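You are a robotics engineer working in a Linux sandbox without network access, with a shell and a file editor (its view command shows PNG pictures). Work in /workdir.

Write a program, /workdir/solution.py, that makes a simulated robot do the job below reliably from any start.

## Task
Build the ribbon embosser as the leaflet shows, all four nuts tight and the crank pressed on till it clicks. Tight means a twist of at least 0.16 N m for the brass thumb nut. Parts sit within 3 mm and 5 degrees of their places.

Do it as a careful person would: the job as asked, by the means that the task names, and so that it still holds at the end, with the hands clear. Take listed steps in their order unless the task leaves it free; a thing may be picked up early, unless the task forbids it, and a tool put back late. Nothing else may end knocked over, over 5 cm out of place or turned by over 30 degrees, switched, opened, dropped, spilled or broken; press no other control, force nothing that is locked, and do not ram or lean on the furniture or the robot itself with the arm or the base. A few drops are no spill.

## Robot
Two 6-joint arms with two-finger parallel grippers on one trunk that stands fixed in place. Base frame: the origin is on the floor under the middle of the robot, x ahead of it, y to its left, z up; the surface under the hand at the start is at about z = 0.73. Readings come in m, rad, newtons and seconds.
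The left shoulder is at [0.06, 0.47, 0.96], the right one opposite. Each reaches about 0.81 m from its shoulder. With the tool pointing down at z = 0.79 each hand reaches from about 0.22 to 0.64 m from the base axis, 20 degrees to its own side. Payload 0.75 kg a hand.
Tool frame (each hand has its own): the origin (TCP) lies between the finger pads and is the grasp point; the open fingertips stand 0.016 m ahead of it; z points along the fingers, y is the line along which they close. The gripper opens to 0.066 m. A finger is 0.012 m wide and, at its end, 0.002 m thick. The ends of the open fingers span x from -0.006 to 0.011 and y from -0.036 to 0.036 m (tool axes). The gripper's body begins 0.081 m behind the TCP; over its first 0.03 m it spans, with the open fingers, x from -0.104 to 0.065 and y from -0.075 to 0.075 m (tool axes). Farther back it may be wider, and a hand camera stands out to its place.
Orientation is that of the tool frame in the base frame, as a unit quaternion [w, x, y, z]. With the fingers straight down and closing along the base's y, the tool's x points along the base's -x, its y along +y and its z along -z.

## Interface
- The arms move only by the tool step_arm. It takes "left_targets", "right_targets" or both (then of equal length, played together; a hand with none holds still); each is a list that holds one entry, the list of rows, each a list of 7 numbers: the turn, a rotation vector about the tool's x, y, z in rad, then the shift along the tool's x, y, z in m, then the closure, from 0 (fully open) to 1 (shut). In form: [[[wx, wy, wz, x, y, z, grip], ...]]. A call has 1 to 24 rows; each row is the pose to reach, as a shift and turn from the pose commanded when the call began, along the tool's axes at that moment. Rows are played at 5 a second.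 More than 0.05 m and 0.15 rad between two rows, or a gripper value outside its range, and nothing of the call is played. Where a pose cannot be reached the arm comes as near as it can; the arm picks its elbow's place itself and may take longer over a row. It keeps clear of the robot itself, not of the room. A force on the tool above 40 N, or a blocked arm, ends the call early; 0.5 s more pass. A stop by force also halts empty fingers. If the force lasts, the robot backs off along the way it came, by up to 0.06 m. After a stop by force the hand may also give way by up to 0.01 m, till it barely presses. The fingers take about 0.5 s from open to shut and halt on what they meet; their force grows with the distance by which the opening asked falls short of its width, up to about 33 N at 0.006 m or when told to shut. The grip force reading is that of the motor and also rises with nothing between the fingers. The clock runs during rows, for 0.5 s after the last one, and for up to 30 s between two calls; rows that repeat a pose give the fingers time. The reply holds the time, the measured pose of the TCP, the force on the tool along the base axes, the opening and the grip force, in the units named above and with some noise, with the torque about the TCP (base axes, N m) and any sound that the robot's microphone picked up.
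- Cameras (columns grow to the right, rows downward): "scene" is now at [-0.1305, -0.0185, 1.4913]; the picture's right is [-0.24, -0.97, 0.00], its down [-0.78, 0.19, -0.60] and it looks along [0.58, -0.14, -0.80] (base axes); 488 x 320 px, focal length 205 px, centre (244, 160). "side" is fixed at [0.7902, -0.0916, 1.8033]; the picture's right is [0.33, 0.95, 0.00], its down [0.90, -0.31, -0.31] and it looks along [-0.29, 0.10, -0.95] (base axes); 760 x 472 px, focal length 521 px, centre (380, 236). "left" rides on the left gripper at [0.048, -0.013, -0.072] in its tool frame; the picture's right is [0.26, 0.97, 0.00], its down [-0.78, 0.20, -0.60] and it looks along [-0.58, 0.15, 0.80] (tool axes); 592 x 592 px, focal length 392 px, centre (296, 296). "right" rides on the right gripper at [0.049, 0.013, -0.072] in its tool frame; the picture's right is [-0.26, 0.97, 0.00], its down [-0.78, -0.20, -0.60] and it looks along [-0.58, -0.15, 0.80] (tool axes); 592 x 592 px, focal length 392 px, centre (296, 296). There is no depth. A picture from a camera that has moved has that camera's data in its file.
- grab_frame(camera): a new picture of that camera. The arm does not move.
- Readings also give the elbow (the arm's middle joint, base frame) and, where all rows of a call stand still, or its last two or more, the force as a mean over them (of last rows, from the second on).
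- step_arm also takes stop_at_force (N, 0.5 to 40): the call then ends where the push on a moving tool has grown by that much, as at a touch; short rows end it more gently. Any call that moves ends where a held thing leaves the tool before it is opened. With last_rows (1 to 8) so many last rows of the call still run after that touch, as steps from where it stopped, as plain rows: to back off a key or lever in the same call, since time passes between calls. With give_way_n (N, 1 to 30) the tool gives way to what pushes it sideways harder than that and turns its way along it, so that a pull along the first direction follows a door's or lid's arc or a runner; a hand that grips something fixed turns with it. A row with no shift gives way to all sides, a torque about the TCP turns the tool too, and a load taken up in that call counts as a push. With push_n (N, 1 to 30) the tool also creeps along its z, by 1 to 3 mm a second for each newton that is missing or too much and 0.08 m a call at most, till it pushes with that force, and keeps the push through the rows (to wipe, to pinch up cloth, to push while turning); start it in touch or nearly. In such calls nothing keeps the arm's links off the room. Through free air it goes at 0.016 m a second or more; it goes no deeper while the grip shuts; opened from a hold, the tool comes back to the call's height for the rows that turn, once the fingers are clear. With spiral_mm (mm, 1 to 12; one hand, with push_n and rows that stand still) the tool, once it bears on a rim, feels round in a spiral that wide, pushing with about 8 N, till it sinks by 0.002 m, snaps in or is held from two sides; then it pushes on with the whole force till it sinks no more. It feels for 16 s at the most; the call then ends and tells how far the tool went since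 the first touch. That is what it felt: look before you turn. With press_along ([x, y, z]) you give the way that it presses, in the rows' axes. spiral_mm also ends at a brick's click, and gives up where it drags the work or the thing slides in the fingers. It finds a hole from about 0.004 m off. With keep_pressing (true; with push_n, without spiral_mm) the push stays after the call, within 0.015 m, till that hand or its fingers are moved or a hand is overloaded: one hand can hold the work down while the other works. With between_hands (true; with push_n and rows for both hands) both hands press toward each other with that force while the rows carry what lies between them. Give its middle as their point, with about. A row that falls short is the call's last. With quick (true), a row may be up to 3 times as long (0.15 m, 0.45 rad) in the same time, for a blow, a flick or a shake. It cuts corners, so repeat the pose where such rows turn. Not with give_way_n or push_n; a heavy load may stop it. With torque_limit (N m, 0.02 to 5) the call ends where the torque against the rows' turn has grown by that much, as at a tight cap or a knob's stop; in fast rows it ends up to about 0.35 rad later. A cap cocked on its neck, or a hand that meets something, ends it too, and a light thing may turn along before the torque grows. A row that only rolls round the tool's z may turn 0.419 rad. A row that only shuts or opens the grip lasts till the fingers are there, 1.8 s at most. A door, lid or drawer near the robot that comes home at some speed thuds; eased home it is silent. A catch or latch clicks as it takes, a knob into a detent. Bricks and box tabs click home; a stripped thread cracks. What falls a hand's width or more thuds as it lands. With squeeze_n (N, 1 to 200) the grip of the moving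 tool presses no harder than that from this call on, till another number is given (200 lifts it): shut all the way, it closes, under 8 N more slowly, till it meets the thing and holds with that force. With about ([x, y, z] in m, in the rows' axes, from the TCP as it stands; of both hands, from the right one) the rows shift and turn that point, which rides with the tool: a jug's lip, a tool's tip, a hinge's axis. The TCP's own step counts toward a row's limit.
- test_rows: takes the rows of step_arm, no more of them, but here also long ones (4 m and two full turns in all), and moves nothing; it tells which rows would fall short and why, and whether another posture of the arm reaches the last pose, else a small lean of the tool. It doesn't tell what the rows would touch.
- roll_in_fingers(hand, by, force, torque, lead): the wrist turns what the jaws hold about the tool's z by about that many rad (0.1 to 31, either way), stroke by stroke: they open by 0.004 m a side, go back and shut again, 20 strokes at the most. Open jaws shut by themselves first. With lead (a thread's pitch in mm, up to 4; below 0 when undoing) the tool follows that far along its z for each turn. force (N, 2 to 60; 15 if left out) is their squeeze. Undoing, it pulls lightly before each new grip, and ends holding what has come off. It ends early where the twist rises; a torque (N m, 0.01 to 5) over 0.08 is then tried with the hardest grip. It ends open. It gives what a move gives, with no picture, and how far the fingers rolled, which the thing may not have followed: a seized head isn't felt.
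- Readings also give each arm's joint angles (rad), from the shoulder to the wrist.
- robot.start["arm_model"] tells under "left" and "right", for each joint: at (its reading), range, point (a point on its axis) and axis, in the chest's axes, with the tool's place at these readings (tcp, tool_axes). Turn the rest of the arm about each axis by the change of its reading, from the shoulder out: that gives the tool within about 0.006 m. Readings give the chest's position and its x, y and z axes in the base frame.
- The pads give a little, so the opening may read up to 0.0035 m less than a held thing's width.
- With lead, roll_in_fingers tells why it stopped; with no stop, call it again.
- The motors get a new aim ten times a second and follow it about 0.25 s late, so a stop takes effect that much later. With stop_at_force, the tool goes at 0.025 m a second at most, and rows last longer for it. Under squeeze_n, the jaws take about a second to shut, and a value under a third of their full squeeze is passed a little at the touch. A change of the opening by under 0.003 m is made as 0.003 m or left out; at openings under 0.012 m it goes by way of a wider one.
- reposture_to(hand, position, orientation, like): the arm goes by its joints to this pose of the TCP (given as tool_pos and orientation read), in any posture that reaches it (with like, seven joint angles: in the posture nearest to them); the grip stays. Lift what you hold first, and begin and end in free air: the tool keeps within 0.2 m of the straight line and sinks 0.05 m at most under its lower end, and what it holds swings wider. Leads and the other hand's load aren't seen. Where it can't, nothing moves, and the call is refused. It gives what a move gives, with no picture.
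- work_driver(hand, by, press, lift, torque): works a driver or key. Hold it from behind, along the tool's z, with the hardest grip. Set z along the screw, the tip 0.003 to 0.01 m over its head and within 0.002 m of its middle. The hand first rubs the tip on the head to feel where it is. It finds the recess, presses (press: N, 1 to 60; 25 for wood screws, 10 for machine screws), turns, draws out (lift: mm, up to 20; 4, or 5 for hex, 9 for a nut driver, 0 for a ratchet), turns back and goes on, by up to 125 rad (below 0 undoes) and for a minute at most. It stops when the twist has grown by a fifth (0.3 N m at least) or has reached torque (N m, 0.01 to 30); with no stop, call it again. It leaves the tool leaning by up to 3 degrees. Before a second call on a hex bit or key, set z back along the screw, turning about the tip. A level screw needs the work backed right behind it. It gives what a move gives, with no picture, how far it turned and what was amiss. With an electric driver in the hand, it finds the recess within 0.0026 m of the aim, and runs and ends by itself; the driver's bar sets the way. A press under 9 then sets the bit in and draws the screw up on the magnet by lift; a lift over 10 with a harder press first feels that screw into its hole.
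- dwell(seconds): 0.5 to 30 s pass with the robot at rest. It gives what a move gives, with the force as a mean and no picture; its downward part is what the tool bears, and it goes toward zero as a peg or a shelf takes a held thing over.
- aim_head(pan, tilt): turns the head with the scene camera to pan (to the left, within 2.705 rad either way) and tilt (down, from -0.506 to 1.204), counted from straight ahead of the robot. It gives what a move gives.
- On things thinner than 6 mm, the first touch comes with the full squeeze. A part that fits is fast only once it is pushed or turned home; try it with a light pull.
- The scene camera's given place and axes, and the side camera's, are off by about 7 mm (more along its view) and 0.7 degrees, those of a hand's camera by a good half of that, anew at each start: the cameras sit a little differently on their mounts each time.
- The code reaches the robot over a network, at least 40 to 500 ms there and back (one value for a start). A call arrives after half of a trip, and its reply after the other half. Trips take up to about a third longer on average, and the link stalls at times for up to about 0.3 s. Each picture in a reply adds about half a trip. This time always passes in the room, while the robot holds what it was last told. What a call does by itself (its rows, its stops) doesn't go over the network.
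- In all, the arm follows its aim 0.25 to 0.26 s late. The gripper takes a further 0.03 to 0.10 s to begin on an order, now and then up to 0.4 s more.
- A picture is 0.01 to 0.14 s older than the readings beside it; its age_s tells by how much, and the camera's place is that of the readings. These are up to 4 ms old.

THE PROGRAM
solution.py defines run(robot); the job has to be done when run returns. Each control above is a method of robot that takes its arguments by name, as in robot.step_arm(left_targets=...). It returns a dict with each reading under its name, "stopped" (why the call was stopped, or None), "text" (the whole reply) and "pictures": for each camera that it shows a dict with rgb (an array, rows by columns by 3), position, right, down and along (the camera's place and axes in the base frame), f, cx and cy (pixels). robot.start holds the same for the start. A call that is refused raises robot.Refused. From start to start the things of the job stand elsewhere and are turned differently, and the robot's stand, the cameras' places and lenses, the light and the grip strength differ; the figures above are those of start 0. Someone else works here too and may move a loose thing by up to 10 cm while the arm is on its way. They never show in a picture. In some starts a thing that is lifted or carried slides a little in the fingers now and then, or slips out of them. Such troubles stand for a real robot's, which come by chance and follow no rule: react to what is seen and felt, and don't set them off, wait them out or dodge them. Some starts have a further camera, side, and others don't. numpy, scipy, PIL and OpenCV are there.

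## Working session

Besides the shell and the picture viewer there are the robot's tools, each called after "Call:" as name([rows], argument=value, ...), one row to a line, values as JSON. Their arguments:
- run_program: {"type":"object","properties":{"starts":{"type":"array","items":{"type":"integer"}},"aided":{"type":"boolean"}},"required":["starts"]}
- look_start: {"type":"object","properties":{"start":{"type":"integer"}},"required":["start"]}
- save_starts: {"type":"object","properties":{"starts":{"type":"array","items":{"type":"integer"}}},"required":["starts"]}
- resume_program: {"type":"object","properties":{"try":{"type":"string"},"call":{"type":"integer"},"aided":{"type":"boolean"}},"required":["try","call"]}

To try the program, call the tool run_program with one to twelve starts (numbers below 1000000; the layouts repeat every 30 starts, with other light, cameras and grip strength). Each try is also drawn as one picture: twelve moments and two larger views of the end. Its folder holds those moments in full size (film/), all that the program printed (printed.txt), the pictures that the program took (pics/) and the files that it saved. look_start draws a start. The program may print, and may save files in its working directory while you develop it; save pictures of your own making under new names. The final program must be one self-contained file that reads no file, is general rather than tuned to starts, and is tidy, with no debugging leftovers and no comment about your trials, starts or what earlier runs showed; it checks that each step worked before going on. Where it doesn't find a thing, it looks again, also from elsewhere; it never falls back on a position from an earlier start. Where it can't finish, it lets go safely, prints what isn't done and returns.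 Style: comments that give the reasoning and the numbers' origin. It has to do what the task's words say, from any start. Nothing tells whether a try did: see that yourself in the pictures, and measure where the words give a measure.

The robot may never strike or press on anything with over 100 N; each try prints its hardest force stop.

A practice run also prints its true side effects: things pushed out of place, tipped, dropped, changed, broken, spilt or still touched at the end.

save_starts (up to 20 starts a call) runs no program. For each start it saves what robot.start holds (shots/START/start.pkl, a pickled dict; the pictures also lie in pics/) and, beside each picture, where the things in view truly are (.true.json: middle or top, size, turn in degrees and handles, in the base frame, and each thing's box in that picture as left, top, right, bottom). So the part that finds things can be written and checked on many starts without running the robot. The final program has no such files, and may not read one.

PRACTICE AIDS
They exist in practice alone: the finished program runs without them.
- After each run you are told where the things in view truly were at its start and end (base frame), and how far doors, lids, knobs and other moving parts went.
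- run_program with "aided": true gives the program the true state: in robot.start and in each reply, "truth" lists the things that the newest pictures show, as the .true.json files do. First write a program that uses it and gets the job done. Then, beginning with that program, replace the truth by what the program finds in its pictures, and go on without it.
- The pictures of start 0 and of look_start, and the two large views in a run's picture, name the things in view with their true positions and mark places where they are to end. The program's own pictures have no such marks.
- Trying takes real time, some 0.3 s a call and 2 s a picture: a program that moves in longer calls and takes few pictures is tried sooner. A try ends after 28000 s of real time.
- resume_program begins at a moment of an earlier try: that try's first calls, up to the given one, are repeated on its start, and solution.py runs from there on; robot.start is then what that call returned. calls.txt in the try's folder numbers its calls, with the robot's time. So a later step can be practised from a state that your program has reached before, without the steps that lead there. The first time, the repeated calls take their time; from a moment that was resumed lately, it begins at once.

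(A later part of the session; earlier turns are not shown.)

Call:
run_program(starts=[391,393,398,399,400,404,408,411,413,418])

```text
start 391: the program ran to its end; ended at 2333 s after 1082 calls; force stops 0; side effects: none; picture: runs/044_start391/film.png
truly, at the start (base frame, m): white lower bearing middle [0.576, 0.233, 0.741], turned 36.0 degrees; black middle bearing middle [0.403, -0.152, 0.756], turned -153.0 degrees; blue upper bearing middle [0.446, -0.093, 0.752], turned 115.0 degrees; red buffer spring middle [0.452, -0.003, 0.749], turned -173.0 degrees; bridge bar middle [0.394, -0.353, 0.744], turned 142.0 degrees; feed table middle [0.652, -0.292, 0.764], turned -178.0 degrees; white lower bearing middle [0.358, 0.003, 0.746], turned 84.0 degrees; black middle bearing middle [0.357, 0.133, 0.756], turned 11.0 degrees; blue upper bearing middle [0.35, 0.064, 0.752], turned 0.0 degrees; red buffer spring middle [0.488, -0.311, 0.749], turned 34.0 degrees; bridge bar middle [0.35, -0.174, 0.744], turned 4.0 degrees; feed table middle [0.65, -0.474, 0.755], turned -155.0 degrees; black plain roller middle [0.551, 0.112, 0.756], turned 0.0 degrees; brass pattern roller middle [0.636, 0.101, 0.756], turned 0.0 degrees; brass thumb nut middle [0.565, -0.404, 0.745], turned -22.0 degrees; brass thumb nut middle [0.583, -0.22, 0.745], turned 174.0 degrees
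truly, at the end (base frame, m): white lower bearing middle [0.558, -0.161, 0.772], turned -90.0 degrees; black middle bearing middle [0.557, -0.161, 0.796], turned 90.0 degrees; blue upper bearing middle [0.557, -0.162, 0.826], turned 89.0 degrees; red buffer spring middle [0.557, -0.162, 0.838], turned 160.0 degrees; bridge bar middle [0.556, -0.038, 0.853], turned 90.0 degrees; feed table middle [0.603, -0.1, 0.776], turned -92.0 degrees; white lower bearing middle [0.558, -0.037, 0.772], turned 90.0 degrees; black middle bearing middle [0.557, -0.037, 0.796], turned -90.0 degrees; blue upper bearing middle [0.557, -0.037, 0.826], turned -90.0 degrees; red buffer spring middle [0.557, -0.037, 0.838], turned -119.0 degrees; feed table middle [0.511, -0.1, 0.776], turned -90.0 degrees; black plain roller middle [0.558, -0.099, 0.778], turned 0.0 degrees; brass pattern roller middle [0.557, -0.109, 0.812], turned 179.0 degrees; brass thumb nut middle [0.581, -0.162, 0.865], turned -102.0 degrees; brass thumb nut middle [0.581, -0.038, 0.865], turned 158.0 degrees; brass thumb nut middle [0.533, -0.038, 0.865], turned 109.0 degrees
 277 s, left white bearing: done
 369 s, right white bearing: done
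 453 s, black roller: done
 502 s, left black bearing: done
 556 s, right black bearing: done
 660 s, brass roller: done
 729 s, left blue bearing: done
 770 s, right blue bearing: done
 882 s, left spring: done
 939 s, right spring: done
 995 s, left bridge bar: done
1043 s, right bridge bar: done
1319 s, far left nut: done
1604 s, near left nut: done
1877 s, far right nut: done
2131 s, near right nut: done
2186 s, far feed table: done
2240 s, near feed table: done
2323 s, crank: done
The embosser is built.

start 393: the program ran to its end; ended at 3018 s after 1004 calls; force stops 0; side effects: none; picture: runs/044_start393/film.png
truly, at the start (base frame, m): white lower bearing middle [0.359, 0.227, 0.743], turned 175.0 degrees; black middle bearing middle [0.392, 0.009, 0.756], turned -65.0 degrees; blue upper bearing middle [0.312, 0.043, 0.752], turned -90.0 degrees; red buffer spring middle [0.283, -0.308, 0.749], turned -75.0 degrees; bridge bar middle [0.288, -0.121, 0.744], turned -90.0 degrees; feed table middle [0.62, -0.385, 0.764], turned -109.0 degrees; white lower bearing middle [0.251, 0.041, 0.746], turned 7.0 degrees; black middle bearing middle [0.27, -0.024, 0.756], turned -74.0 degrees; blue upper bearing middle [0.293, 0.159, 0.752], turned -7.0 degrees; red buffer spring middle [0.386, 0.165, 0.749], turned 13.0 degrees; bridge bar middle [0.288, -0.18, 0.744], turned 2.0 degrees; feed table middle [0.487, -0.419, 0.764], turned -76.0 degrees; black plain roller middle [0.451, 0.112, 0.756], turned 0.0 degrees; brass pattern roller middle [0.536, 0.101, 0.756], turned 0.0 degrees; brass thumb nut middle [0.259, -0.254, 0.745], turned 149.0 degrees; brass thumb nut middle [0.333, -0.38, 0.745], turned 45.0 degrees
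truly, at the end (base frame, m): white lower bearing middle [0.457, -0.037, 0.772], turned -89.0 degrees; black middle bearing middle [0.457, -0.162, 0.796], turned -90.0 degrees; blue upper bearing middle [0.456, -0.038, 0.826], turned -90.0 degrees; red buffer spring middle [0.456, -0.038, 0.838], turned 122.0 degrees; bridge bar middle [0.457, -0.036, 0.853], turned -90.0 degrees; feed table middle [0.62, -0.385, 0.764], turned -109.0 degrees; white lower bearing middle [0.457, -0.161, 0.772], turned 90.0 degrees; black middle bearing middle [0.457, -0.038, 0.796], turned 90.0 degrees; blue upper bearing middle [0.457, -0.162, 0.826], turned 90.0 degrees; red buffer spring middle [0.456, -0.162, 0.837], turned -49.0 degrees; bridge bar middle [0.457, -0.161, 0.853], turned -90.0 degrees; feed table middle [0.487, -0.419, 0.764], turned -76.0 degrees; black plain roller middle [0.457, -0.099, 0.778], turned 0.0 degrees; brass pattern roller middle [0.457, -0.112, 0.812], turned -180.0 degrees; brass thumb nut middle [0.481, -0.037, 0.865], turned 6.0 degrees; brass thumb nut middle [0.333, -0.38, 0.745], turned 45.0 degrees
 366 s, left white bearing: done
 461 s, right white bearing: done
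 564 s, black roller: done
 622 s, left black bearing: done
 681 s, right black bearing: done
 778 s, brass roller: done
 818 s, left blue bearing: done
 916 s, right blue bearing: done
1001 s, left spring: done
1068 s, right spring: done
1068 s, left bridge bar: no bridge bar is to be had
1300 s, left bridge bar: done
1356 s, right bridge bar: done
1631 s, far left nut: done
1631 s, near left nut: no thumb nut is to be had
2066 s, near left nut: done
2066 s, far right nut: no thumb nut is to be had
2249 s, far right nut: no thumb nut is to be had
2386 s, far right nut: no thumb nut is to be had
2556 s, far right nut: no thumb nut is to be had
2706 s, far right nut: no thumb nut is to be had
2855 s, far right nut: no thumb nut is to be had
3006 s, far right nut: no thumb nut is to be had
Stopped, for the far right nut can't be fitted. Not done: far right nut, near right nut, far feed table, near feed table, crank.

start 398: the program ran to its end; ended at 2565 s after 1115 calls; force stops 0; side effects: none; picture: runs/044_start398/film.png
truly, at the start (base frame, m): white lower bearing middle [0.343, 0.001, 0.746], turned 41.0 degrees; black middle bearing middle [0.537, 0.245, 0.742], turned -54.0 degrees; blue upper bearing middle [0.452, 0.202, 0.752], turned 96.0 degrees; red buffer spring middle [0.391, 0.03, 0.749], turned -72.0 degrees; bridge bar middle [0.409, -0.137, 0.744], turned 3.0 degrees; feed table middle [0.611, -0.454, 0.755], turned -20.0 degrees; white lower bearing middle [0.3, 0.169, 0.746], turned 17.0 degrees; black middle bearing middle [0.316, 0.087, 0.756], turned -133.0 degrees; blue upper bearing middle [0.472, -0.214, 0.752], turned -38.0 degrees; red buffer spring middle [0.39, 0.183, 0.749], turned -58.0 degrees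; bridge bar middle [0.428, -0.364, 0.744], turned -149.0 degrees; feed table middle [0.597, -0.365, 0.764], turned -90.0 degrees; black plain roller middle [0.501, 0.112, 0.756], turned 0.0 degrees; brass pattern roller middle [0.586, 0.101, 0.756], turned 0.0 degrees; brass thumb nut middle [0.301, -0.102, 0.745], turned 126.0 degrees; brass thumb nut middle [0.3, -0.308, 0.745], turned 33.0 degrees
truly, at the end (base frame, m): white lower bearing middle [0.507, -0.038, 0.772], turned -90.0 degrees; black middle bearing middle [0.506, -0.163, 0.796], turned 89.0 degrees; blue upper bearing middle [0.507, -0.162, 0.826], turned -91.0 degrees; red buffer spring middle [0.507, -0.038, 0.837], turned 172.0 degrees; bridge bar middle [0.507, -0.162, 0.853], turned 90.0 degrees; feed table middle [0.461, -0.1, 0.776], turned -90.0 degrees; white lower bearing middle [0.507, -0.163, 0.772], turned -91.0 degrees; black middle bearing middle [0.507, -0.038, 0.796], turned 90.0 degrees; blue upper bearing middle [0.507, -0.038, 0.826], turned -90.0 degrees; red buffer spring middle [0.506, -0.163, 0.837], turned 118.0 degrees; bridge bar middle [0.508, -0.038, 0.853], turned 90.0 degrees; feed table middle [0.553, -0.1, 0.776], turned -90.0 degrees; black plain roller middle [0.507, -0.099, 0.778], turned 0.0 degrees; brass pattern roller middle [0.507, -0.11, 0.812], turned 180.0 degrees; brass thumb nut middle [0.531, -0.038, 0.865], turned -41.0 degrees; brass thumb nut middle [0.483, -0.162, 0.865], turned -78.0 degrees
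 297 s, left white bearing: the white lower bearing sits too far askew in the fingers
 365 s, left white bearing: the white lower bearing is no longer where it was
 459 s, left white bearing: done
 519 s, right white bearing: done
 613 s, black roller: done
 668 s, left black bearing: done
 762 s, right black bearing: done
 848 s, brass roller: done
 893 s, left blue bearing: done
 982 s, right blue bearing: done
1059 s, left spring: done
1157 s, right spring: done
1204 s, left bridge bar: done
1245 s, right bridge bar: done
1538 s, far left nut: done
1815 s, near left nut: done
2079 s, far right nut: done
2331 s, near right nut: done
2377 s, far feed table: done
2472 s, near feed table: done
2555 s, crank: done
The embosser is built.

start 399: the program ran to its end; ended at 2063 s after 974 calls; force stops 0; side effects: none; picture: runs/044_start399/film.png
truly, at the start (base frame, m): white lower bearing middle [0.347, 0.017, 0.746], turned 55.0 degrees; black middle bearing middle [0.314, 0.112, 0.756], turned -72.0 degrees; blue upper bearing middle [0.373, 0.114, 0.752], turned -84.0 degrees; red buffer spring middle [0.261, 0.231, 0.749], turned -51.0 degrees; bridge bar middle [0.312, -0.095, 0.744], turned -90.0 degrees; feed table middle [0.565, -0.12, 0.764], turned 95.0 degrees; white lower bearing middle [0.508, 0.283, 0.742], turned 142.0 degrees; black middle bearing middle [0.367, 0.297, 0.744], turned -11.0 degrees; blue upper bearing middle [0.358, -0.221, 0.752], turned 32.0 degrees; red buffer spring middle [0.41, -0.211, 0.749], turned 32.0 degrees; bridge bar middle [0.272, 0.013, 0.744], turned 170.0 degrees; feed table middle [0.54, -0.439, 0.748], turned 172.0 degrees; black plain roller middle [0.451, 0.162, 0.756], turned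 0.0 degrees; brass pattern roller middle [0.536, 0.151, 0.756], turned 0.0 degrees; brass thumb nut middle [0.306, -0.317, 0.745], turned 72.0 degrees; brass thumb nut middle [0.261, -0.337, 0.745], turned -111.0 degrees
truly, at the end (base frame, m): white lower bearing middle [0.457, 0.013, 0.772], turned 90.0 degrees; black middle bearing middle [0.457, 0.013, 0.796], turned -90.0 degrees; blue upper bearing middle [0.457, 0.013, 0.826], turned 90.0 degrees; red buffer spring middle [0.457, 0.013, 0.838], turned 123.0 degrees; bridge bar middle [0.455, -0.111, 0.853], turned -90.0 degrees; feed table middle [0.503, -0.051, 0.776], turned 90.0 degrees; white lower bearing middle [0.456, -0.112, 0.772], turned -91.0 degrees; black middle bearing middle [0.456, -0.112, 0.796], turned -91.0 degrees; blue upper bearing middle [0.456, -0.112, 0.826], turned 89.0 degrees; red buffer spring middle [0.455, -0.112, 0.837], turned 114.0 degrees; bridge bar middle [0.457, 0.011, 0.853], turned -91.0 degrees; feed table middle [0.411, -0.05, 0.776], turned -90.0 degrees; black plain roller middle [0.456, -0.05, 0.778], turned -1.0 degrees; brass pattern roller middle [0.456, -0.06, 0.812], turned -1.0 degrees; brass thumb nut middle [0.48, -0.112, 0.865], turned -139.0 degrees; brass thumb nut middle [0.432, -0.112, 0.865], turned -154.0 degrees
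 267 s, left white bearing: done
 355 s, right white bearing: done
 403 s, black roller: done
 442 s, left black bearing: done
 514 s, right black bearing: done
 557 s, brass roller: done
 603 s, left blue bearing: done
 644 s, right blue bearing: done
 708 s, left spring: done
 761 s, right spring: done
 808 s, left bridge bar: done
 851 s, right bridge bar: done
1102 s, far left nut: done
1366 s, near left nut: done
1600 s, far right nut: done
1823 s, near right nut: done
1920 s, far feed table: done
1966 s, near feed table: done
2054 s, crank: done
The embosser is built.

start 400: the program ran to its end; ended at 2377 s after 1166 calls; force stops 0; side effects: none; picture: runs/044_start400/film.png
truly, at the start (base frame, m): white lower bearing middle [0.546, 0.278, 0.743], turned 138.0 degrees; black middle bearing middle [0.361, 0.08, 0.756], turned -122.0 degrees; blue upper bearing middle [0.397, 0.03, 0.752], turned -74.0 degrees; red buffer spring middle [0.359, 0.284, 0.74], turned 38.0 degrees; bridge bar middle [0.437, -0.335, 0.744], turned 12.0 degrees; feed table middle [0.641, -0.44, 0.755], turned 31.0 degrees; white lower bearing middle [0.357, 0.187, 0.746], turned -27.0 degrees; black middle bearing middle [0.424, 0.138, 0.756], turned -169.0 degrees; blue upper bearing middle [0.451, 0.03, 0.752], turned 113.0 degrees; red buffer spring middle [0.349, 0.036, 0.749], turned 0.0 degrees; bridge bar middle [0.375, -0.095, 0.744], turned -146.0 degrees; feed table middle [0.732, -0.313, 0.764], turned -20.0 degrees; black plain roller middle [0.551, 0.162, 0.756], turned 0.0 degrees; brass pattern roller middle [0.636, 0.151, 0.756], turned 0.0 degrees; brass thumb nut middle [0.372, -0.335, 0.745], turned 81.0 degrees; brass thumb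 nut middle [0.527, -0.342, 0.745], turned 49.0 degrees
truly, at the end (base frame, m): white lower bearing middle [0.558, -0.112, 0.772], turned 90.0 degrees; black middle bearing middle [0.558, -0.112, 0.796], turned 90.0 degrees; blue upper bearing middle [0.558, -0.112, 0.826], turned -90.0 degrees; red buffer spring middle [0.558, -0.112, 0.837], turned -54.0 degrees; bridge bar middle [0.557, 0.012, 0.853], turned 91.0 degrees; feed table middle [0.603, -0.05, 0.776], turned 90.0 degrees; white lower bearing middle [0.558, 0.012, 0.772], turned 90.0 degrees; black middle bearing middle [0.558, 0.013, 0.796], turned -90.0 degrees; blue upper bearing middle [0.558, 0.013, 0.826], turned 90.0 degrees; red buffer spring middle [0.558, 0.013, 0.837], turned -92.0 degrees; bridge bar middle [0.559, -0.111, 0.853], turned 90.0 degrees; feed table middle [0.512, -0.05, 0.776], turned 90.0 degrees; black plain roller middle [0.558, -0.049, 0.778], turned 0.0 degrees; brass pattern roller middle [0.558, -0.059, 0.812], turned 0.0 degrees; brass thumb nut middle [0.582, -0.112, 0.865], turned 179.0 degrees; brass thumb nut middle [0.534, -0.112, 0.865], turned -10.0 degrees
 219 s, left white bearing: the left white bearing sticks on its way in
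 316 s, left white bearing: done
 398 s, right white bearing: done
 490 s, black roller: done
 566 s, left black bearing: done
 642 s, right black bearing: done
 732 s, brass roller: done
 773 s, left blue bearing: done
 814 s, right blue bearing: done
 877 s, left spring: done
 970 s, right spring: done
1041 s, left bridge bar: done
1087 s, right bridge bar: done
1414 s, far left nut: done
1712 s, near left nut: done
1960 s, far right nut: done
2180 s, near right nut: done
2222 s, far feed table: done
2281 s, near feed table: done
2367 s, crank: done
The embosser is built.

start 404: the program ran to its end; ended at 2556 s after 1196 calls; force stops 0; side effects: none; picture: runs/044_start404/film.png
truly, at the start (base frame, m): white lower bearing middle [0.386, 0.307, 0.746], turned 48.0 degrees; black middle bearing middle [0.472, 0.146, 0.756], turned -154.0 degrees; blue upper bearing middle [0.359, 0.139, 0.752], turned -64.0 degrees; red buffer spring middle [0.582, -0.135, 0.749], turned 25.0 degrees; bridge bar middle [0.431, -0.006, 0.744], turned 72.0 degrees; feed table middle [0.697, -0.358, 0.748], turned 165.0 degrees; white lower bearing middle [0.46, 0.212, 0.746], turned -17.0 degrees; black middle bearing middle [0.456, 0.049, 0.756], turned 63.0 degrees; blue upper bearing middle [0.483, 0.305, 0.752], turned 117.0 degrees; red buffer spring middle [0.348, -0.009, 0.749], turned -40.0 degrees; bridge bar middle [0.464, -0.28, 0.744], turned -130.0 degrees; feed table middle [0.628, -0.395, 0.755], turned 176.0 degrees; black plain roller middle [0.551, 0.212, 0.756], turned 0.0 degrees; brass pattern roller middle [0.636, 0.201, 0.756], turned 0.0 degrees; brass thumb nut middle [0.374, -0.299, 0.745], turned -151.0 degrees; brass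 thumb nut middle [0.576, -0.287, 0.745], turned -11.0 degrees
truly, at the end (base frame, m): white lower bearing middle [0.559, -0.062, 0.772], turned -89.0 degrees; black middle bearing middle [0.559, -0.062, 0.796], turned 90.0 degrees; blue upper bearing middle [0.559, -0.062, 0.826], turned -90.0 degrees; red buffer spring middle [0.559, -0.063, 0.838], turned -63.0 degrees; bridge bar middle [0.559, 0.062, 0.853], turned 92.0 degrees; feed table middle [0.513, 0.0, 0.776], turned -90.0 degrees; white lower bearing middle [0.559, 0.063, 0.772], turned 90.0 degrees; black middle bearing middle [0.559, 0.063, 0.796], turned 90.0 degrees; blue upper bearing middle [0.559, 0.063, 0.826], turned -90.0 degrees; red buffer spring middle [0.559, 0.063, 0.838], turned 98.0 degrees; bridge bar middle [0.558, -0.061, 0.853], turned -90.0 degrees; feed table middle [0.605, 0.0, 0.776], turned -90.0 degrees; black plain roller middle [0.559, 0.0, 0.778], turned 0.0 degrees; brass pattern roller middle [0.559, -0.009, 0.812], turned 0.0 degrees; brass thumb nut middle [0.535, -0.062, 0.865], turned 48.0 degrees; brass thumb nut middle [0.583, -0.062, 0.865], turned 71.0 degrees
 221 s, left white bearing: the left white bearing sticks on its way in
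 279 s, left white bearing: the white lower bearing sits too far askew in the fingers
 349 s, left white bearing: done
 430 s, right white bearing: done
 481 s, black roller: done
 556 s, left black bearing: done
 640 s, right black bearing: done
 688 s, brass roller: done
 731 s, left blue bearing: done
 778 s, right blue bearing: done
 865 s, left spring: done
 954 s, right spring: done
 997 s, left bridge bar: done
1080 s, right bridge bar: done
1419 s, far left nut: done
1694 s, near left nut: done
2020 s, far right nut: done
2278 s, near right nut: done
solution.py:1367: RuntimeWarning: invalid value encountered in scalar subtract
  costs[key] += own.min() - before
2350 s, far feed table: done
2429 s, near feed table: done
2547 s, crank: done
The embosser is built.

start 408: the program ran to its end; ended at 2614 s after 1099 calls; force stops 0; side effects: none; picture: runs/044_start408/film.png
truly, at the start (base frame, m): white lower bearing middle [0.327, 0.246, 0.746], turned -49.0 degrees; black middle bearing middle [0.395, -0.054, 0.756], turned 79.0 degrees; blue upper bearing middle [0.3, 0.088, 0.752], turned 2.0 degrees; red buffer spring middle [0.494, -0.19, 0.749], turned 16.0 degrees; bridge bar middle [0.405, -0.352, 0.744], turned 54.0 degrees; feed table middle [0.545, -0.363, 0.764], turned -152.0 degrees; white lower bearing middle [0.526, 0.277, 0.744], turned 47.0 degrees; black middle bearing middle [0.308, 0.03, 0.756], turned -170.0 degrees; blue upper bearing middle [0.38, 0.149, 0.752], turned -35.0 degrees; red buffer spring middle [0.398, 0.234, 0.749], turned -132.0 degrees; bridge bar middle [0.383, -0.151, 0.744], turned -157.0 degrees; feed table middle [0.66, -0.335, 0.764], turned 38.0 degrees; black plain roller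 middle [0.501, 0.162, 0.756], turned 0.0 degrees; brass pattern roller middle [0.586, 0.151, 0.756], turned 0.0 degrees; brass thumb nut middle [0.387, 0.033, 0.745], turned 9.0 degrees; brass thumb nut middle [0.31, -0.252, 0.745], turned -117.0 degrees
truly, at the end (base frame, m): white lower bearing middle [0.506, -0.112, 0.772], turned -90.0 degrees; black middle bearing middle [0.507, 0.012, 0.796], turned 90.0 degrees; blue upper bearing middle [0.506, -0.113, 0.826], turned -91.0 degrees; red buffer spring middle [0.506, -0.113, 0.837], turned -105.0 degrees; bridge bar middle [0.507, 0.011, 0.853], turned 90.0 degrees; feed table middle [0.552, -0.051, 0.776], turned -90.0 degrees; white lower bearing middle [0.507, 0.012, 0.772], turned 90.0 degrees; black middle bearing middle [0.506, -0.113, 0.796], turned 89.0 degrees; blue upper bearing middle [0.507, 0.012, 0.826], turned 90.0 degrees; red buffer spring middle [0.507, 0.012, 0.838], turned 48.0 degrees; bridge bar middle [0.507, -0.112, 0.853], turned 90.0 degrees; feed table middle [0.46, -0.051, 0.776], turned 90.0 degrees; black plain roller middle [0.507, -0.05, 0.778], turned 0.0 degrees; brass pattern roller middle [0.506, -0.06, 0.812], turned -1.0 degrees; brass thumb nut middle [0.482, 0.011, 0.865], turned 26.0 degrees; brass thumb nut middle [0.482, -0.113, 0.865], turned -123.0 degrees
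 296 s, left white bearing: the left white bearing sticks on its way in
 383 s, left white bearing: done
 390 s, right white bearing: the white lower bearing is no longer where it was
 653 s, right white bearing: the right white bearing sticks on its way in
 762 s, right white bearing: done
 818 s, black roller: done
 882 s, left black bearing: done
 942 s, right black bearing: done
1029 s, brass roller: done
1076 s, left blue bearing: done
1130 s, right blue bearing: done
1200 s, left spring: done
1265 s, right spring: done
1315 s, left bridge bar: done
1364 s, right bridge bar: done
1652 s, far left nut: done
1925 s, near left nut: done
2178 s, far right nut: done
2407 s, near right nut: done
2453 s, far feed table: done
2508 s, near feed table: done
2604 s, crank: done
The embosser is built.

start 411: the program ran to its end; ended at 2335 s after 1094 calls; force stops 1, the hardest at 40 N; side effects: none; picture: runs/044_start411/film.png
truly, at the start (base frame, m): white lower bearing middle [0.311, 0.122, 0.746], turned -93.0 degrees; black middle bearing middle [0.398, 0.057, 0.756], turned -159.0 degrees; blue upper bearing middle [0.303, 0.012, 0.752], turned -29.0 degrees; red buffer spring middle [0.344, -0.045, 0.749], turned -15.0 degrees; bridge bar middle [0.381, -0.1, 0.744], turned -55.0 degrees; feed table middle [0.597, -0.142, 0.764], turned -90.0 degrees; white lower bearing middle [0.64, 0.274, 0.746], turned 60.0 degrees; black middle bearing middle [0.394, 0.346, 0.742], turned -118.0 degrees; blue upper bearing middle [0.352, 0.23, 0.752], turned 158.0 degrees; red buffer spring middle [0.385, -0.152, 0.749], turned 85.0 degrees; bridge bar middle [0.338, -0.28, 0.744], turned -163.0 degrees; feed table middle [0.612, -0.306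, 0.764], turned 49.0 degrees; black plain roller middle [0.501, 0.212, 0.756], turned 0.0 degrees; brass pattern roller middle [0.586, 0.201, 0.756], turned 0.0 degrees; brass thumb nut middle [0.465, -0.118, 0.745], turned 144.0 degrees; brass thumb nut middle [0.433, -0.303, 0.745], turned 48.0 degrees
truly, at the end (base frame, m): white lower bearing middle [0.506, 0.061, 0.772], turned 90.0 degrees; black middle bearing middle [0.506, 0.062, 0.796], turned -90.0 degrees; blue upper bearing middle [0.506, -0.062, 0.826], turned -91.0 degrees; red buffer spring middle [0.506, 0.062, 0.838], turned 112.0 degrees; bridge bar middle [0.505, -0.061, 0.853], turned -90.0 degrees; feed table middle [0.46, 0.0, 0.776], turned -90.0 degrees; white lower bearing middle [0.506, -0.062, 0.772], turned 90.0 degrees; black middle bearing middle [0.505, -0.062, 0.796], turned 89.0 degrees; blue upper bearing middle [0.506, 0.062, 0.826], turned -90.0 degrees; red buffer spring middle [0.505, -0.062, 0.838], turned -94.0 degrees; bridge bar middle [0.506, 0.062, 0.853], turned 90.0 degrees; feed table middle [0.552, -0.001, 0.776], turned 90.0 degrees; black plain roller middle [0.506, -0.001, 0.778], turned 0.0 degrees; brass pattern roller middle [0.506, -0.01, 0.812], turned -1.0 degrees; brass thumb nut middle [0.53, -0.062, 0.865], turned 99.0 degrees; brass thumb nut middle [0.53, 0.062, 0.865], turned 110.0 degrees
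 266 s, left white bearing: done
 346 s, right white bearing: the right arm: stopped in row 11 (right hand): the force on the tool passed its limit at 40 N (the readings are from after the stop); the commanded pose is now the measured one
 442 s, right white bearing: done
 489 s, black roller: done
 545 s, left black bearing: done
 637 s, right black bearing: done
 680 s, brass roller: done
 720 s, left blue bearing: done
 767 s, right blue bearing: done
 833 s, left spring: done
 908 s, right spring: done
 986 s, left bridge bar: done
1032 s, right bridge bar: done
1305 s, far left nut: done
1574 s, near left nut: done
1837 s, far right nut: done
2087 s, near right nut: done
2189 s, far feed table: done
2235 s, near feed table: done
2325 s, crank: done
The embosser is built.

start 413: the program ran to its end; ended at 2277 s after 1044 calls; force stops 0; side effects: none; picture: runs/044_start413/film.png
truly, at the start (base frame, m): white lower bearing middle [0.349, 0.318, 0.746], turned -83.0 degrees; black middle bearing middle [0.45, 0.039, 0.756], turned 64.0 degrees; blue upper bearing middle [0.433, -0.074, 0.752], turned -142.0 degrees; red buffer spring middle [0.48, 0.215, 0.749], turned -119.0 degrees; bridge bar middle [0.362, -0.206, 0.744], turned -172.0 degrees; feed table middle [0.647, -0.155, 0.764], turned -90.0 degrees; white lower bearing middle [0.478, 0.325, 0.744], turned 117.0 degrees; black middle bearing middle [0.414, 0.191, 0.756], turned -7.0 degrees; blue upper bearing middle [0.351, 0.212, 0.752], turned -167.0 degrees; red buffer spring middle [0.349, -0.056, 0.749], turned -42.0 degrees; bridge bar middle [0.453, -0.296, 0.744], turned 64.0 degrees; feed table middle [0.724, -0.269, 0.764], turned -177.0 degrees; black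 plain roller middle [0.551, 0.212, 0.756], turned 0.0 degrees; brass pattern roller middle [0.636, 0.201, 0.756], turned 0.0 degrees; brass thumb nut middle [0.522, -0.145, 0.745], turned 81.0 degrees; brass thumb nut middle [0.559, -0.309, 0.745], turned 157.0 degrees
truly, at the end (base frame, m): white lower bearing middle [0.557, 0.063, 0.772], turned 90.0 degrees; black middle bearing middle [0.557, -0.062, 0.796], turned 89.0 degrees; blue upper bearing middle [0.557, -0.062, 0.826], turned -91.0 degrees; red buffer spring middle [0.557, 0.063, 0.838], turned 31.0 degrees; bridge bar middle [0.556, -0.061, 0.853], turned 90.0 degrees; feed table middle [0.604, 0.0, 0.776], turned -90.0 degrees; white lower bearing middle [0.557, -0.062, 0.772], turned -91.0 degrees; black middle bearing middle [0.557, 0.063, 0.796], turned 90.0 degrees; blue upper bearing middle [0.557, 0.063, 0.826], turned 90.0 degrees; red buffer spring middle [0.557, -0.062, 0.838], turned 22.0 degrees; bridge bar middle [0.558, 0.062, 0.853], turned 91.0 degrees; feed table middle [0.511, 0.0, 0.776], turned -90.0 degrees; black plain roller middle [0.557, 0.001, 0.778], turned 0.0 degrees; brass pattern roller middle [0.557, -0.009, 0.812], turned -1.0 degrees; brass thumb nut middle [0.533, -0.062, 0.865], turned 19.0 degrees; brass thumb nut middle [0.581, -0.062, 0.865], turned 67.0 degrees
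 294 s, left white bearing: done
 380 s, right white bearing: done
 430 s, black roller: done
 480 s, left black bearing: done
 560 s, right black bearing: done
 607 s, brass roller: done
 644 s, left blue bearing: done
 687 s, right blue bearing: done
 754 s, left spring: done
 820 s, right spring: done
 898 s, left bridge bar: done
 948 s, right bridge bar: done
1208 s, far left nut: done
1468 s, near left nut: done
1757 s, far right nut: done
2012 s, near right nut: done
2126 s, far feed table: done
2182 s, near feed table: done
2268 s, crank: done
The embosser is built.

start 418: the program ran to its end; ended at 4918 s after 1689 calls; force stops 0; side effects: none; picture: runs/044_start418/film.png
truly, at the start (base frame, m): white lower bearing middle [0.426, 0.005, 0.746], turned -7.0 degrees; black middle bearing middle [0.451, 0.258, 0.742], turned -82.0 degrees; blue upper bearing middle [0.359, 0.14, 0.752], turned 0.0 degrees; red buffer spring middle [0.565, -0.206, 0.749], turned 165.0 degrees; bridge bar middle [0.359, 0.031, 0.744], turned -2.0 degrees; feed table middle [0.643, -0.292, 0.764], turned -7.0 degrees; white lower bearing middle [0.447, 0.179, 0.746], turned 117.0 degrees; black middle bearing middle [0.498, 0.204, 0.756], turned -145.0 degrees; blue upper bearing middle [0.442, 0.076, 0.752], turned 113.0 degrees; red buffer spring middle [0.409, -0.152, 0.749], turned -9.0 degrees; bridge bar middle [0.375, -0.29, 0.744], turned -127.0 degrees; feed table middle [0.673, -0.477, 0.755], turned 96.0 degrees; black plain roller middle [0.551, 0.112, 0.756], turned 0.0 degrees; brass pattern roller middle [0.636, 0.101, 0.756], turned 0.0 degrees; brass thumb nut middle [0.456, -0.046, 0.745], turned 99.0 degrees; brass thumb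 nut middle [0.445, -0.407, 0.745], turned -5.0 degrees
truly, at the end (base frame, m): white lower bearing middle [0.559, -0.037, 0.772], turned -90.0 degrees; black middle bearing middle [0.558, -0.16, 0.796], turned 89.0 degrees; blue upper bearing middle [0.559, -0.036, 0.826], turned -90.0 degrees; red buffer spring middle [0.558, -0.161, 0.837], turned 57.0 degrees; bridge bar middle [0.56, -0.159, 0.853], turned -90.0 degrees; feed table middle [0.605, -0.099, 0.776], turned 89.0 degrees; white lower bearing middle [0.559, -0.16, 0.772], turned 90.0 degrees; black middle bearing middle [0.559, -0.036, 0.796], turned 90.0 degrees; blue upper bearing middle [0.558, -0.161, 0.826], turned 89.0 degrees; red buffer spring middle [0.559, -0.036, 0.838], turned -106.0 degrees; bridge bar middle [0.559, -0.035, 0.853], turned 90.0 degrees; feed table middle [0.513, -0.098, 0.776], turned -89.0 degrees; black plain roller middle [0.559, -0.098, 0.778], turned 0.0 degrees; brass pattern roller middle [0.558, -0.108, 0.812], turned 179.0 degrees; brass thumb nut middle [0.583, -0.036, 0.865], turned 132.0 degrees; brass thumb nut middle [0.583, -0.16, 0.865], turned -178.0 degrees
 295 s, left white bearing: done
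 388 s, right white bearing: done
 474 s, black roller: done
 570 s, left black bearing: done
 669 s, right black bearing: done
 781 s, brass roller: done
 827 s, left blue bearing: done
 875 s, right blue bearing: done
 949 s, left spring: done
1008 s, right spring: done
1064 s, left bridge bar: done
1114 s, right bridge bar: done
1429 s, far left nut: done
1437 s, near left nut: the thumb nut is no longer where it was
1770 s, near left nut: done
2035 s, far right nut: done
2075 s, near right nut: the thumb nut sits too far askew in the fingers
2169 s, near right nut: the thumb nut sits too far askew in the fingers
2565 s, near right nut: done
2634 s, far feed table: done
2697 s, near feed table: done
2744 s, crank: the right arm: stopped in row 4 (right hand): the held thing left the tool; the commanded pose is now the measured one
3052 s, crank: no crank is to be had
3460 s, crank: no crank is to be had
3813 s, crank: no crank is to be had
4154 s, crank: no crank is to be had
4517 s, crank: no crank is to be had
4910 s, crank: no crank is to be had
Stopped, for the crank can't be fitted. Not done: crank.
```

```bash
cd /workdir && cp solution.py /tmp/solution_044.py; cat src/l_seats.py src/n_crank.py
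```

```text
# ---------------------------------------------------------------- seating parts

HOVER = 14 * MM         # a part is lined up this far short of its seat's mouth
POKES = np.array([(0, 0), (0, 0), (0, 0), (1, 0), (-1, 0), (0, 1), (0, -1), (0, 0), (1, 1), (-1, -1), (1, -1), (-1, 1)]) * 1.1 * MM


class Seat:
    """Where a part belongs in the frame.

    It comes in along -axis and meets the mouth depth mm before it is home. Where the fingers can't
    follow it so far, it is let go one of the drops short of home, or turned: see releases, which
    are (drop in mm, turn, cost).
    """

    def __init__(self, kind, name, place, depth, drops=(0,), releases=(), axis=Z, axes=None, slack=0):
        self.kind, self.name, self.pose = kind, name, pose(np.array(place) * MM, axes)
        self.depth, self.axis, self.slack = depth * MM, axis, slack * DEG
        self.releases = [*((drop, np.eye(4), drop / 25) for drop in drops), *releases]

    def takes(self, T):
        """Whether a part at that pose in the frame is home: the task's 3 mm and 5 degrees, and less along the way in."""
        own_axis = self.axis @ self.pose[:3, :3]
        centre = own_axis * (self.kind.middle @ own_axis)
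        off, lean = apply(T, centre) - apply(self.pose, centre), np.linalg.norm(swing(T[:3, :3] @ own_axis, self.axis))
        return abs(off @ self.axis) < 2.2 * MM and np.linalg.norm(off) < 3 * MM and lean < 5 * DEG

    def stations(self, frame):
        stations = []
        for drop, twist, cost in self.releases:
            # A table that leans to one side comes from farther out and a little to the other, to get past the nuts.
            aside = abs(twist[1, 2]) * np.sign(twist[:3, 2]) * [25 * MM, -6 * MM, 0]
            way = frame[:3, :3] @ ((self.depth + HOVER - drop * MM) * self.axis + aside)
            stations.append(Station(frame @ pose(drop * MM * self.axis) @ self.pose @ twist, way, cost, drop * MM, self.slack))
        return stations


def table_tilts(outward):
    """Leaning by these angles, a foot finds its socket corner first, and the fingers have room at the end of their reach."""
    return [(4.5, turn(x * DEG * X) @ turn(outward * 6 * DEG * Y), abs(x) / 25) for x in (-6, 6, -11, 11, -16, 16)]


RAIL = np.array([0, -36, 43]) * MM          # on the outer face of a feed table's right rail
RAIL_TOUCHES = np.array([turn(-pitch * DEG * X, RAIL) @ tool         # shut fingertips against that face
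                         for pitch, x, angle in itertools.product(range(16, 41, 6), (-22, -14, 0, 14, 22), range(-36, 37, 3))
                         for tool, *_ in pinches(RAIL / MM + x * X, Z, 0, Y, [angle], -4.9 * abs(np.sin(angle * DEG)))])
PEG = 12 * MM               # a spring meets its peg this far from home
TOUCHES = combined(spins(2, SPINS), np.array([      # for pushing along -z, with the fingertips' leading corners abreast of the origin
    tool for lean in range(0, 51, 10) for tool, *_ in pinches(
        (-4.9 * min(lean / 20, 1) * np.cos(lean * DEG), 0, 4.9 * np.sin(lean * DEG)), Y, 0, -Z, [lean])]))
SIDES = (("left", POST_Y), ("right", -POST_Y))
SEATS = [*(Seat(WHITE, side + " white bearing", (0, y, SLOT_FLOOR), 83, (0, 10, 20)) for side, y in SIDES),
         Seat(PLAIN, "black roller", (0, 0, 38.5), 74, (0, 3)),
         *(Seat(BLACK, side + " black bearing", (0, y, 38.8), 69, (0, 8, 16)) for side, y in SIDES),
         Seat(BRASS, "brass roller", (0, 0, 72.4), 40, (0, 3)),
         *(Seat(BLUE, side + " blue bearing", (0, y, 72.8), 35, (0, 5, 10, 16)) for side, y in SIDES),
         *(Seat(SPRING, side + " spring", (0, y, 87), 21, (6,)) for side, y in SIDES),
         *(Seat(BAR, side + " bridge bar", (0, y, POST_TOP), 23.3, (0, 6)) for side, y in SIDES),
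         *(Seat(NUT, "%s %s nut" % (end, side), (x, y, 119), 12.1, (4.5,)) for side, y in SIDES
           for end, x in (("far", STUD_X), ("near", -STUD_X))),
         *(Seat(TRAY, end + " feed table", (i * SOCKET_X, 0, SOCKET_FLOOR), 11.5, (), table_tilts(i), slack=2)
           for end, i in (("far", 1), ("near", -1))),
         Seat(CRANK, "crank", (0, -98.4, 72.4), 18.3, (), [(1, turn(-a * DEG * Y), a / 200) for a in range(50, 141, 10)],
              -Y, turn(90 * DEG * Y)[:3, :3])]


def bear_down(arm, tool, axis, forces, enough):
    """Pushes the hand against an axis towards a pose, harder step by step, till it is low enough. Returns its height then."""
    def height():
        return (arm.pose - tool)[:3, 3] @ axis

    for force in forces:
        if height() > enough:
            arm.press(pose(height() * axis) @ tool, -force * axis)
    reached = height()
    arm.press(arm.pose, 0 * axis)
    return reached


class Fitter(Handler):
    """In these methods home is the part's pose in the frame, and heights count from there along the seat's axis."""

    def line_up(self, arm, seat, home, height):
        """Brings the held part to that height, and returns the frame as seen from there."""
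        view = arm.look()
        self.check_hold(arm, view)
        frame = self.frame_as_seen(arm, view, seat.pose[:3, 3] + seat.depth * seat.axis)
        self.bring(arm, frame @ pose(height * seat.axis) @ home)
        return frame

    def enter(self, arm, seat, home):
        """Gets the held part into the mouth of its seat. Returns the frame as seen from there.

        Each move ends up to a millimetre or so aside, which is about what the chamfers forgive. So
        the part is tried lightly, lest it turn in the fingers, and if it lands on the rim, anew.
        """
        across = np.array([X, np.cross(seat.axis, X)])
        self.line_up(arm, seat, home, seat.depth + 9 * MM)
        for aside in POKES:
            frame = self.line_up(arm, seat, home, seat.depth + 5 * MM)
            axis, mouth = frame[:3, :3] @ seat.axis, frame @ pose(aside @ across + seat.depth * seat.axis) @ home
            for _ in range(3):
                if np.linalg.norm(np.cross(self.bring(arm, pose(3 * MM * axis) @ mouth, GENTLE), axis)) < 0.7 * MM:
                    break
            self.bring(arm, pose(-4.5 * MM * axis) @ mouth, GENTLE, free=False)
            for force in (2.5, 5, None):
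                if (mouth - arm.pose @ arm.held[1])[:3, 3] @ axis > 3.3 * MM:
                    return frame
                if force:
                    arm.press(arm.pose, -force * axis)
            self.bring(arm, pose(11 * MM * axis) @ mouth, free=False)
        raise Trouble("the %s doesn't go in" % seat.name)

    def insert(self, arm, seat, home, drop):
        """Slides the held part into its seat, till it is drop short of home."""
        end = drop if drop else -2 * MM
        frame = self.enter(arm, seat, home)
        axis = frame[:3, :3] @ seat.axis
        for height in [*np.arange(seat.depth - 14 * MM, end + 5 * MM, -18 * MM), end]:
            before = arm.pose
            short = -self.bring(arm, frame @ pose(height * seat.axis) @ home, GENTLE, free=False) @ axis
            if short > 7 * MM and (before - arm.pose)[:3, 3] @ axis < 2 * MM:
                raise Trouble("the %s sticks on its way in" % seat.name)

    def watch(self, watcher, arm, seat):
        """Corrects the held part's pose by the other hand's picture. Returns its pose in the frame."""
        view = watcher.look()
        view.camera = self.frame @ inv(self.frame_as_seen(watcher, view, seat.pose[:3, 3])) @ view.camera
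        if not self.check_hold(arm, view, ((1.2, 1.2), (2, (3, 7, 3))), arm.solids()[1:2]):
            raise Trouble("the %s isn't seen from the other side" % seat.kind.name)
        return inv(self.frame) @ arm.held[0].pose

    def plant(self, arm, seat, home, drop):
        """Sets a feed table's foot into its socket, watched by the other hand, for the plate hides the foot.

        The leaning foot comes down off centre, so that its lowest corner is sure to get in, and
        then slides into that corner of the socket.
        """
        watcher, thing = self.other(arm), arm.held[0]
        self.check_hold(arm, arm.look())
        self.look_at(watcher, apply(self.frame, seat.pose[:3, 3] + 30 * MM * Z), 0.16, 50 * DEG, 0, alone=False,
                     shown=apply(self.frame @ pose(seat.depth * Z) @ home, thing.kind.points[::3]))
        lean = home[:3, 2] * [1, 1, 0]
        corner, touch = np.sign(lean), seat.depth + np.abs(lean) @ [10 * MM, 15 * MM, 0]
        goal, bias = home, np.zeros(3)

        def move(aside, height):
            self.bring(arm, self.frame @ pose(bias + aside * MM * corner + height * Z) @ goal, GENTLE, free=height > touch)

        for away in (1.2, 1.2, 0.5, 2.0, 0.5, 1.2):
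            for height in (touch + 6 * MM, touch + 3 * MM):
                # Turning the hand costs reach, so the part keeps what it is turned amiss, up to the slack.
                amiss = to_twist(inv(home) @ self.watch(watcher, arm, seat))[:3]
                goal = home @ turn(np.clip(amiss, -seat.slack / 2, seat.slack / 2))
                move(-away, height)
            move(-away, touch - 3.5 * MM)
            move(0.3, seat.depth - 3 * MM)
            move(-0.5, drop - 0.5 * MM)
            off = self.watch(watcher, arm, seat)[:3, 3] - home[:3, 3]
            if off[2] < touch - 6.8 * MM and np.abs(off[:2]).max() < 3 * MM:        # no rim is under the foot
                break
            move(0, touch + 7 * MM)
            bias = np.clip(bias - 0.6 * off * [1, 1, 0], -2.5 * MM, 2.5 * MM)
        else:
            raise Trouble("the %s doesn't go in" % seat.name)
        # From 8 degrees on it may stay wedged, so the loosened lower finger tips it back, on a lever of 45 mm.
        toward_hand = -home[1, 2] * np.sign(arm.pose[1, 2])
        if toward_hand > 8 * DEG:
            arm.grip(arm.width + 5 * MM)
            arm.follow((arm.line(pose((2 * MM + 45 * MM * (toward_hand - 6 * DEG)) * Z) @ arm.pose), GENTLE), free=False)

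    def poise(self, thing, touches, stations, opening):
        """Brings empty fingers before the easiest of some pushes on a thing. Returns the arm and its pose at the push's end.

        touches are tool poses on the thing, and the stations are where it is to be pushed to.
        """
        relief, options = self.relief([thing]), []
        for arm, station in itertools.product(self.arms, stations):
            costs = reach_costs(arm, touches, station)
            for tool, cost in zip(station.pose @ touches[costs < np.inf], costs[costs < np.inf]):
                options.append((cost + squeeze_costs(relief, tool[None], opening, station)[0], arm, tool, station.way))
        cost, arm, tool, way = min(options, key=lambda option: option[0], default=(np.inf, None, None, None))
        if not np.isfinite(cost):
            raise Trouble("neither hand gets at the %s" % thing.kind.name)
        self.park(self.other(arm))
        arm.opening = opening
        self.travel(arm, arm.joints(pose(way) @ tool))
        arm.reach(pose(way) @ tool)
        return arm, tool

    def rock(self, thing, seat):
        """Frees a feed table that has wedged leaning in its socket. Returns the arm that did so.

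        Shut fingers push the lower rail from the side, or the higher from above; part of the way will do.
        """
        stations = []
        for symmetry in TRAY.symmetries:
            now, freed = thing.pose @ symmetry, between(thing.pose, self.frame @ seat.pose, 0.6) @ symmetry
            end, start = np.array([(0, 2, 0), (0, -6, 0)] if now[2, 1] > 0 else [(0, 12, 5), (0, 12, 15)]) * MM
            stations.append(Station(freed @ pose(end), apply(now, RAIL + start) - apply(freed, RAIL + end)))
        arm, tool = self.poise(thing, RAIL_TOUCHES, stations, 0)
        before = arm.pose
        arm.follow((arm.line(tool), GENTLE), free=False)
        arm.follow((arm.line(before, tool), SLOW))
        return arm

    def start_on_peg(self, arm, seat, home, drop):
        """Pushes the held spring far enough onto its tight peg to stay there; leaning fingers get no farther between the posts."""
        self.line_up(arm, seat, home, seat.depth + 6 * MM)
        frame = self.line_up(arm, seat, home, seat.depth)
        axis, goal = frame[:3, :3] @ seat.axis, frame @ home @ inv(arm.held[1])
        self.bring(arm, frame @ pose((PEG - 2 * MM) * seat.axis) @ home, GENTLE, free=False)
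        if bear_down(arm, goal, axis, (3, 6, 9, 12), drop) > PEG - 2.5 * MM:
            raise Trouble("the %s doesn't find its peg" % seat.name)

    def tamp(self, thing, seat, firmly=False):
        """Pushes a spring home with a fingertip on either side of its bore. Returns the arm that did so."""
        top = Station(self.frame @ seat.pose @ pose(19.8 * MM * Z), (PEG + 8 * MM) * Z)
        arm, tool = self.poise(thing, TOUCHES, [top], 8 * MM)
        frame = self.frame_as_seen(arm, arm.look(), seat.pose[:3, 3] + seat.depth * Z)
        tool, axis = frame @ inv(self.frame) @ tool, frame[:3, 2]
        arm.reach(pose(PEG * axis) @ tool)
        with contextlib.suppress(Stopped):      # friction adds to the force read, which may then pass the robot's limit
            arm.follow((arm.line(tool), GENTLE), free=False)
            bear_down(arm, tool, axis, (9, 14, 18, 22), -4 * MM if firmly else -0.5 * MM)
        arm.follow((arm.line(pose(top.way) @ tool), SLOW), free=False)
        return arm

    def sight_in_seat(self, arm, view, thing, seat, highest):
        """The fit of a part somewhere on its way into a seat; its pose is given in the frame."""
        frame = self.frame_as_seen(arm, view, seat.pose[:3, 3])
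        others, angles = self.neighbours(thing, frame), np.array([2, 8 if seat.kind is CRANK else 2, 2]) * DEG
        guesses = [frame @ pose(height * seat.axis) @ seat.pose for height in np.arange(0, highest + 1 * MM, 4 * MM)]
        if seat.kind is TRAY:       # or leaning as far as the socket lets it
            guesses += [frame @ seat.pose @ from_twist(np.array([x * DEG, y * DEG, 0, 0, 0, 3 * MM]))
                        for x, y in itertools.product((-15, -8, 0, 8, 15), (-6, 0, 6))]
        if seat.kind is CRANK:      # or drooping as far as its loose bore lets it
            guesses += [T @ turn(6 * DEG * Z, 13 * MM * Y) for T in guesses]
        fit = max((find(view, thing.kind.solid, T, spread(T, 1.5 * MM, angles, frame[:3, :3]), others) for T in guesses),
                  key=lambda fit: (fit.score - 0.2) * np.sqrt(fit.count))
        fit.pose = inv(frame) @ fit.pose
        return fit

    def inspect(self, arm, thing, seat, highest):
        """Looks for a part in its seat, up to some height, from several sides if need be.

        Returns its pose in the frame, or None. The frame's own edges make an empty seat score up to 0.44.
        """
        best = None
        for heading in (None, 0, 0.7, -0.7):
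            thing.pose = self.frame @ seat.pose
            view = arm.look() if heading is None else self.look_at(arm, thing.middle, 0.15, 45 * DEG, heading)
            fit = self.sight_in_seat(arm, view, thing, seat, highest)
            if fit.score > 0.47 and fit.count > 60:
                if seat.takes(fit.pose):
                    return fit.pose
                best = fit if best is None or fit.score > best.score else best
        return best and best.pose


# ---------------------------------------------------------------- the crank
# As it lies it can only go on with its arm about level. Its bore is loose until the click, so if it
# were let go like that it would swing and work its way off. The click takes up to 25 N, more than a grip
# holds or the soft waist joint gives, so the gripper is used as a clamp.

HANDLE, BOSS = np.array([42, -22, 0]) * MM, np.array([0, -5.4, 0]) * MM     # on the crank; the boss is behind the hub
POST_EDGE = np.array([-31, -56, 0]) * MM        # where the inner finger's face, less its taper, meets the near right post


class Cranker(NutRunner):
    def wind_down(self, arm):
        """Takes the handle round to the bottom, letting it turn in a light grip."""
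        tool, crank = arm.pose, arm.pose @ arm.held[1]
        axis, handle = self.frame[:3, 1], apply(crank, HANDLE)
        angle = np.arctan2(crank[:3, 0] @ self.frame[:3, 0], -crank[:3, 0] @ self.frame[:3, 2])
        relief, options = self.relief(), []
        for along in np.arange(-20 * DEG, angle, 10 * DEG):         # how far the hand turns with it
            tools = np.array([turn(share * angle * axis, crank[:3, 3]) @ turn(share * (along - angle) * axis, handle) @ tool
                              for share in np.linspace(0, 1, 16)[1:]])
            whole = np.r_[tools, approach(tools[-1])]
            if relief.clear(whole, finger_points(arm.width + GAPS[1]), 0).all():
                options.append((strain(arm.joints(whole)).max() + 0.8 * (1 + tools[-1, 2, 2]) - 0.2 * along, tools))
        cost, tools = min(options, key=lambda option: option[0], default=(np.inf, None))
        if not np.isfinite(cost):
            raise Trouble("the hand has no room to turn the crank down")
        arm.grip(0, squeeze=4)
        arm.follow((arm.joints(tools), SLOW), free=False)
        arm.reach(pose(1.5 * MM * axis) @ tools[-1])
        arm.held = arm.held[0], inv(arm.pose) @ turn(angle * axis, crank[:3, 3]) @ crank

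    def clamping_pose(self, arm, frame, boss):
        """The hand's pose for pinching the crank's boss and the near post together, and the width of that pinch.

        The closing line is slewed by 15 degrees, so that the outer finger reaches the hub's axis while
        the inner one stays short of the bearing. The fingers pass under the bar and over the feed table.
        """
        slew, corner, options = turn(15 * DEG * Z), boss + [-2 * MM, 0, 1 * MM], []        # the fingertip's upper corner leads
        width = (POST_EDGE - corner) @ slew[:3, 1]
        for lean in np.arange(45, 66, 5) * DEG:
            tool = (frame @ pose(corner) @ slew @ turn(-lean * Y) @ DOWN @ turn(np.pi * Z)
                    @ pose(-TIP - [4.9 * MM, width / 2, 0]))
            options.append((strain(arm.joints(approach(tool))).max() + abs(lean - 55 * DEG), tool))
        cost, tool = min(options, key=lambda option: option[0])
        if not np.isfinite(cost):
            raise Trouble("the %s hand can't reach round the crank" % arm.side)
        return tool, width

    def nudge(self, thing, spot):
        """Pushes a crank that is too far out for the clamp along its shaft, till that spot on its boss is nearly home.

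        The spot is just above the shaft's axis, so that the drooping hub is lifted rather than wedged.
        """
        outward = -self.frame[:3, 1]
        station = Station(spot @ turn(90 * DEG * X), 22 * MM * outward)
        arm, tool = self.poise(thing, TOUCHES, [station], 0)
        arm.follow((arm.line(pose(4 * MM * outward) @ tool), GENTLE), free=False)
        bear_down(arm, tool, outward, (3, 6, 9), 3.5 * MM)
        arm.follow((arm.line(pose(station.way) @ tool), SLOW), free=False)

    def press_on(self, arm, thing, seat):
        """Squeezes the hanging crank onto its shaft till it clicks, the arm helping if need be."""
        inward = self.frame[:3, 1]
        for _ in range(4):
            if arm.clicked:
                break
            view = self.look_at(arm, thing.middle, 0.14, 45 * DEG, 20 * DEG)
            fit = self.sight_in_seat(arm, view, thing, seat, 12 * MM)
            if fit.score < 0.4:
                raise Trouble("the crank isn't seen on its shaft")
            frame, thing.pose = self.frame_as_seen(arm, view, seat.pose[:3, 3]), self.frame @ fit.pose
            tool, width = self.clamping_pose(arm, frame, apply(fit.pose, BOSS))
            if width > FULL_OPENING - 5 * MM:
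                self.nudge(thing, frame @ pose(seat.pose[:3, 3] + BOSS + 1 * MM * Z))
                continue
            self.travel(arm, arm.joints(tool @ pose(-APPROACH * Z)))
            arm.follow((arm.line(tool @ pose(-30 * MM * Z)), SLOW))
            arm.reach(tool)
            arm.grip(0)
            for force in (0, 5, 10):        # more, and the robot takes its arm for blocked
                if not arm.clicked:
                    arm.press(arm.pose, force * inward)
            arm.press(arm.pose, 0 * inward)
            arm.grip(FULL_OPENING)
            arm.reach(tool)
            arm.draw_back()
        if not arm.clicked:
            raise Trouble("the crank doesn't click")
```

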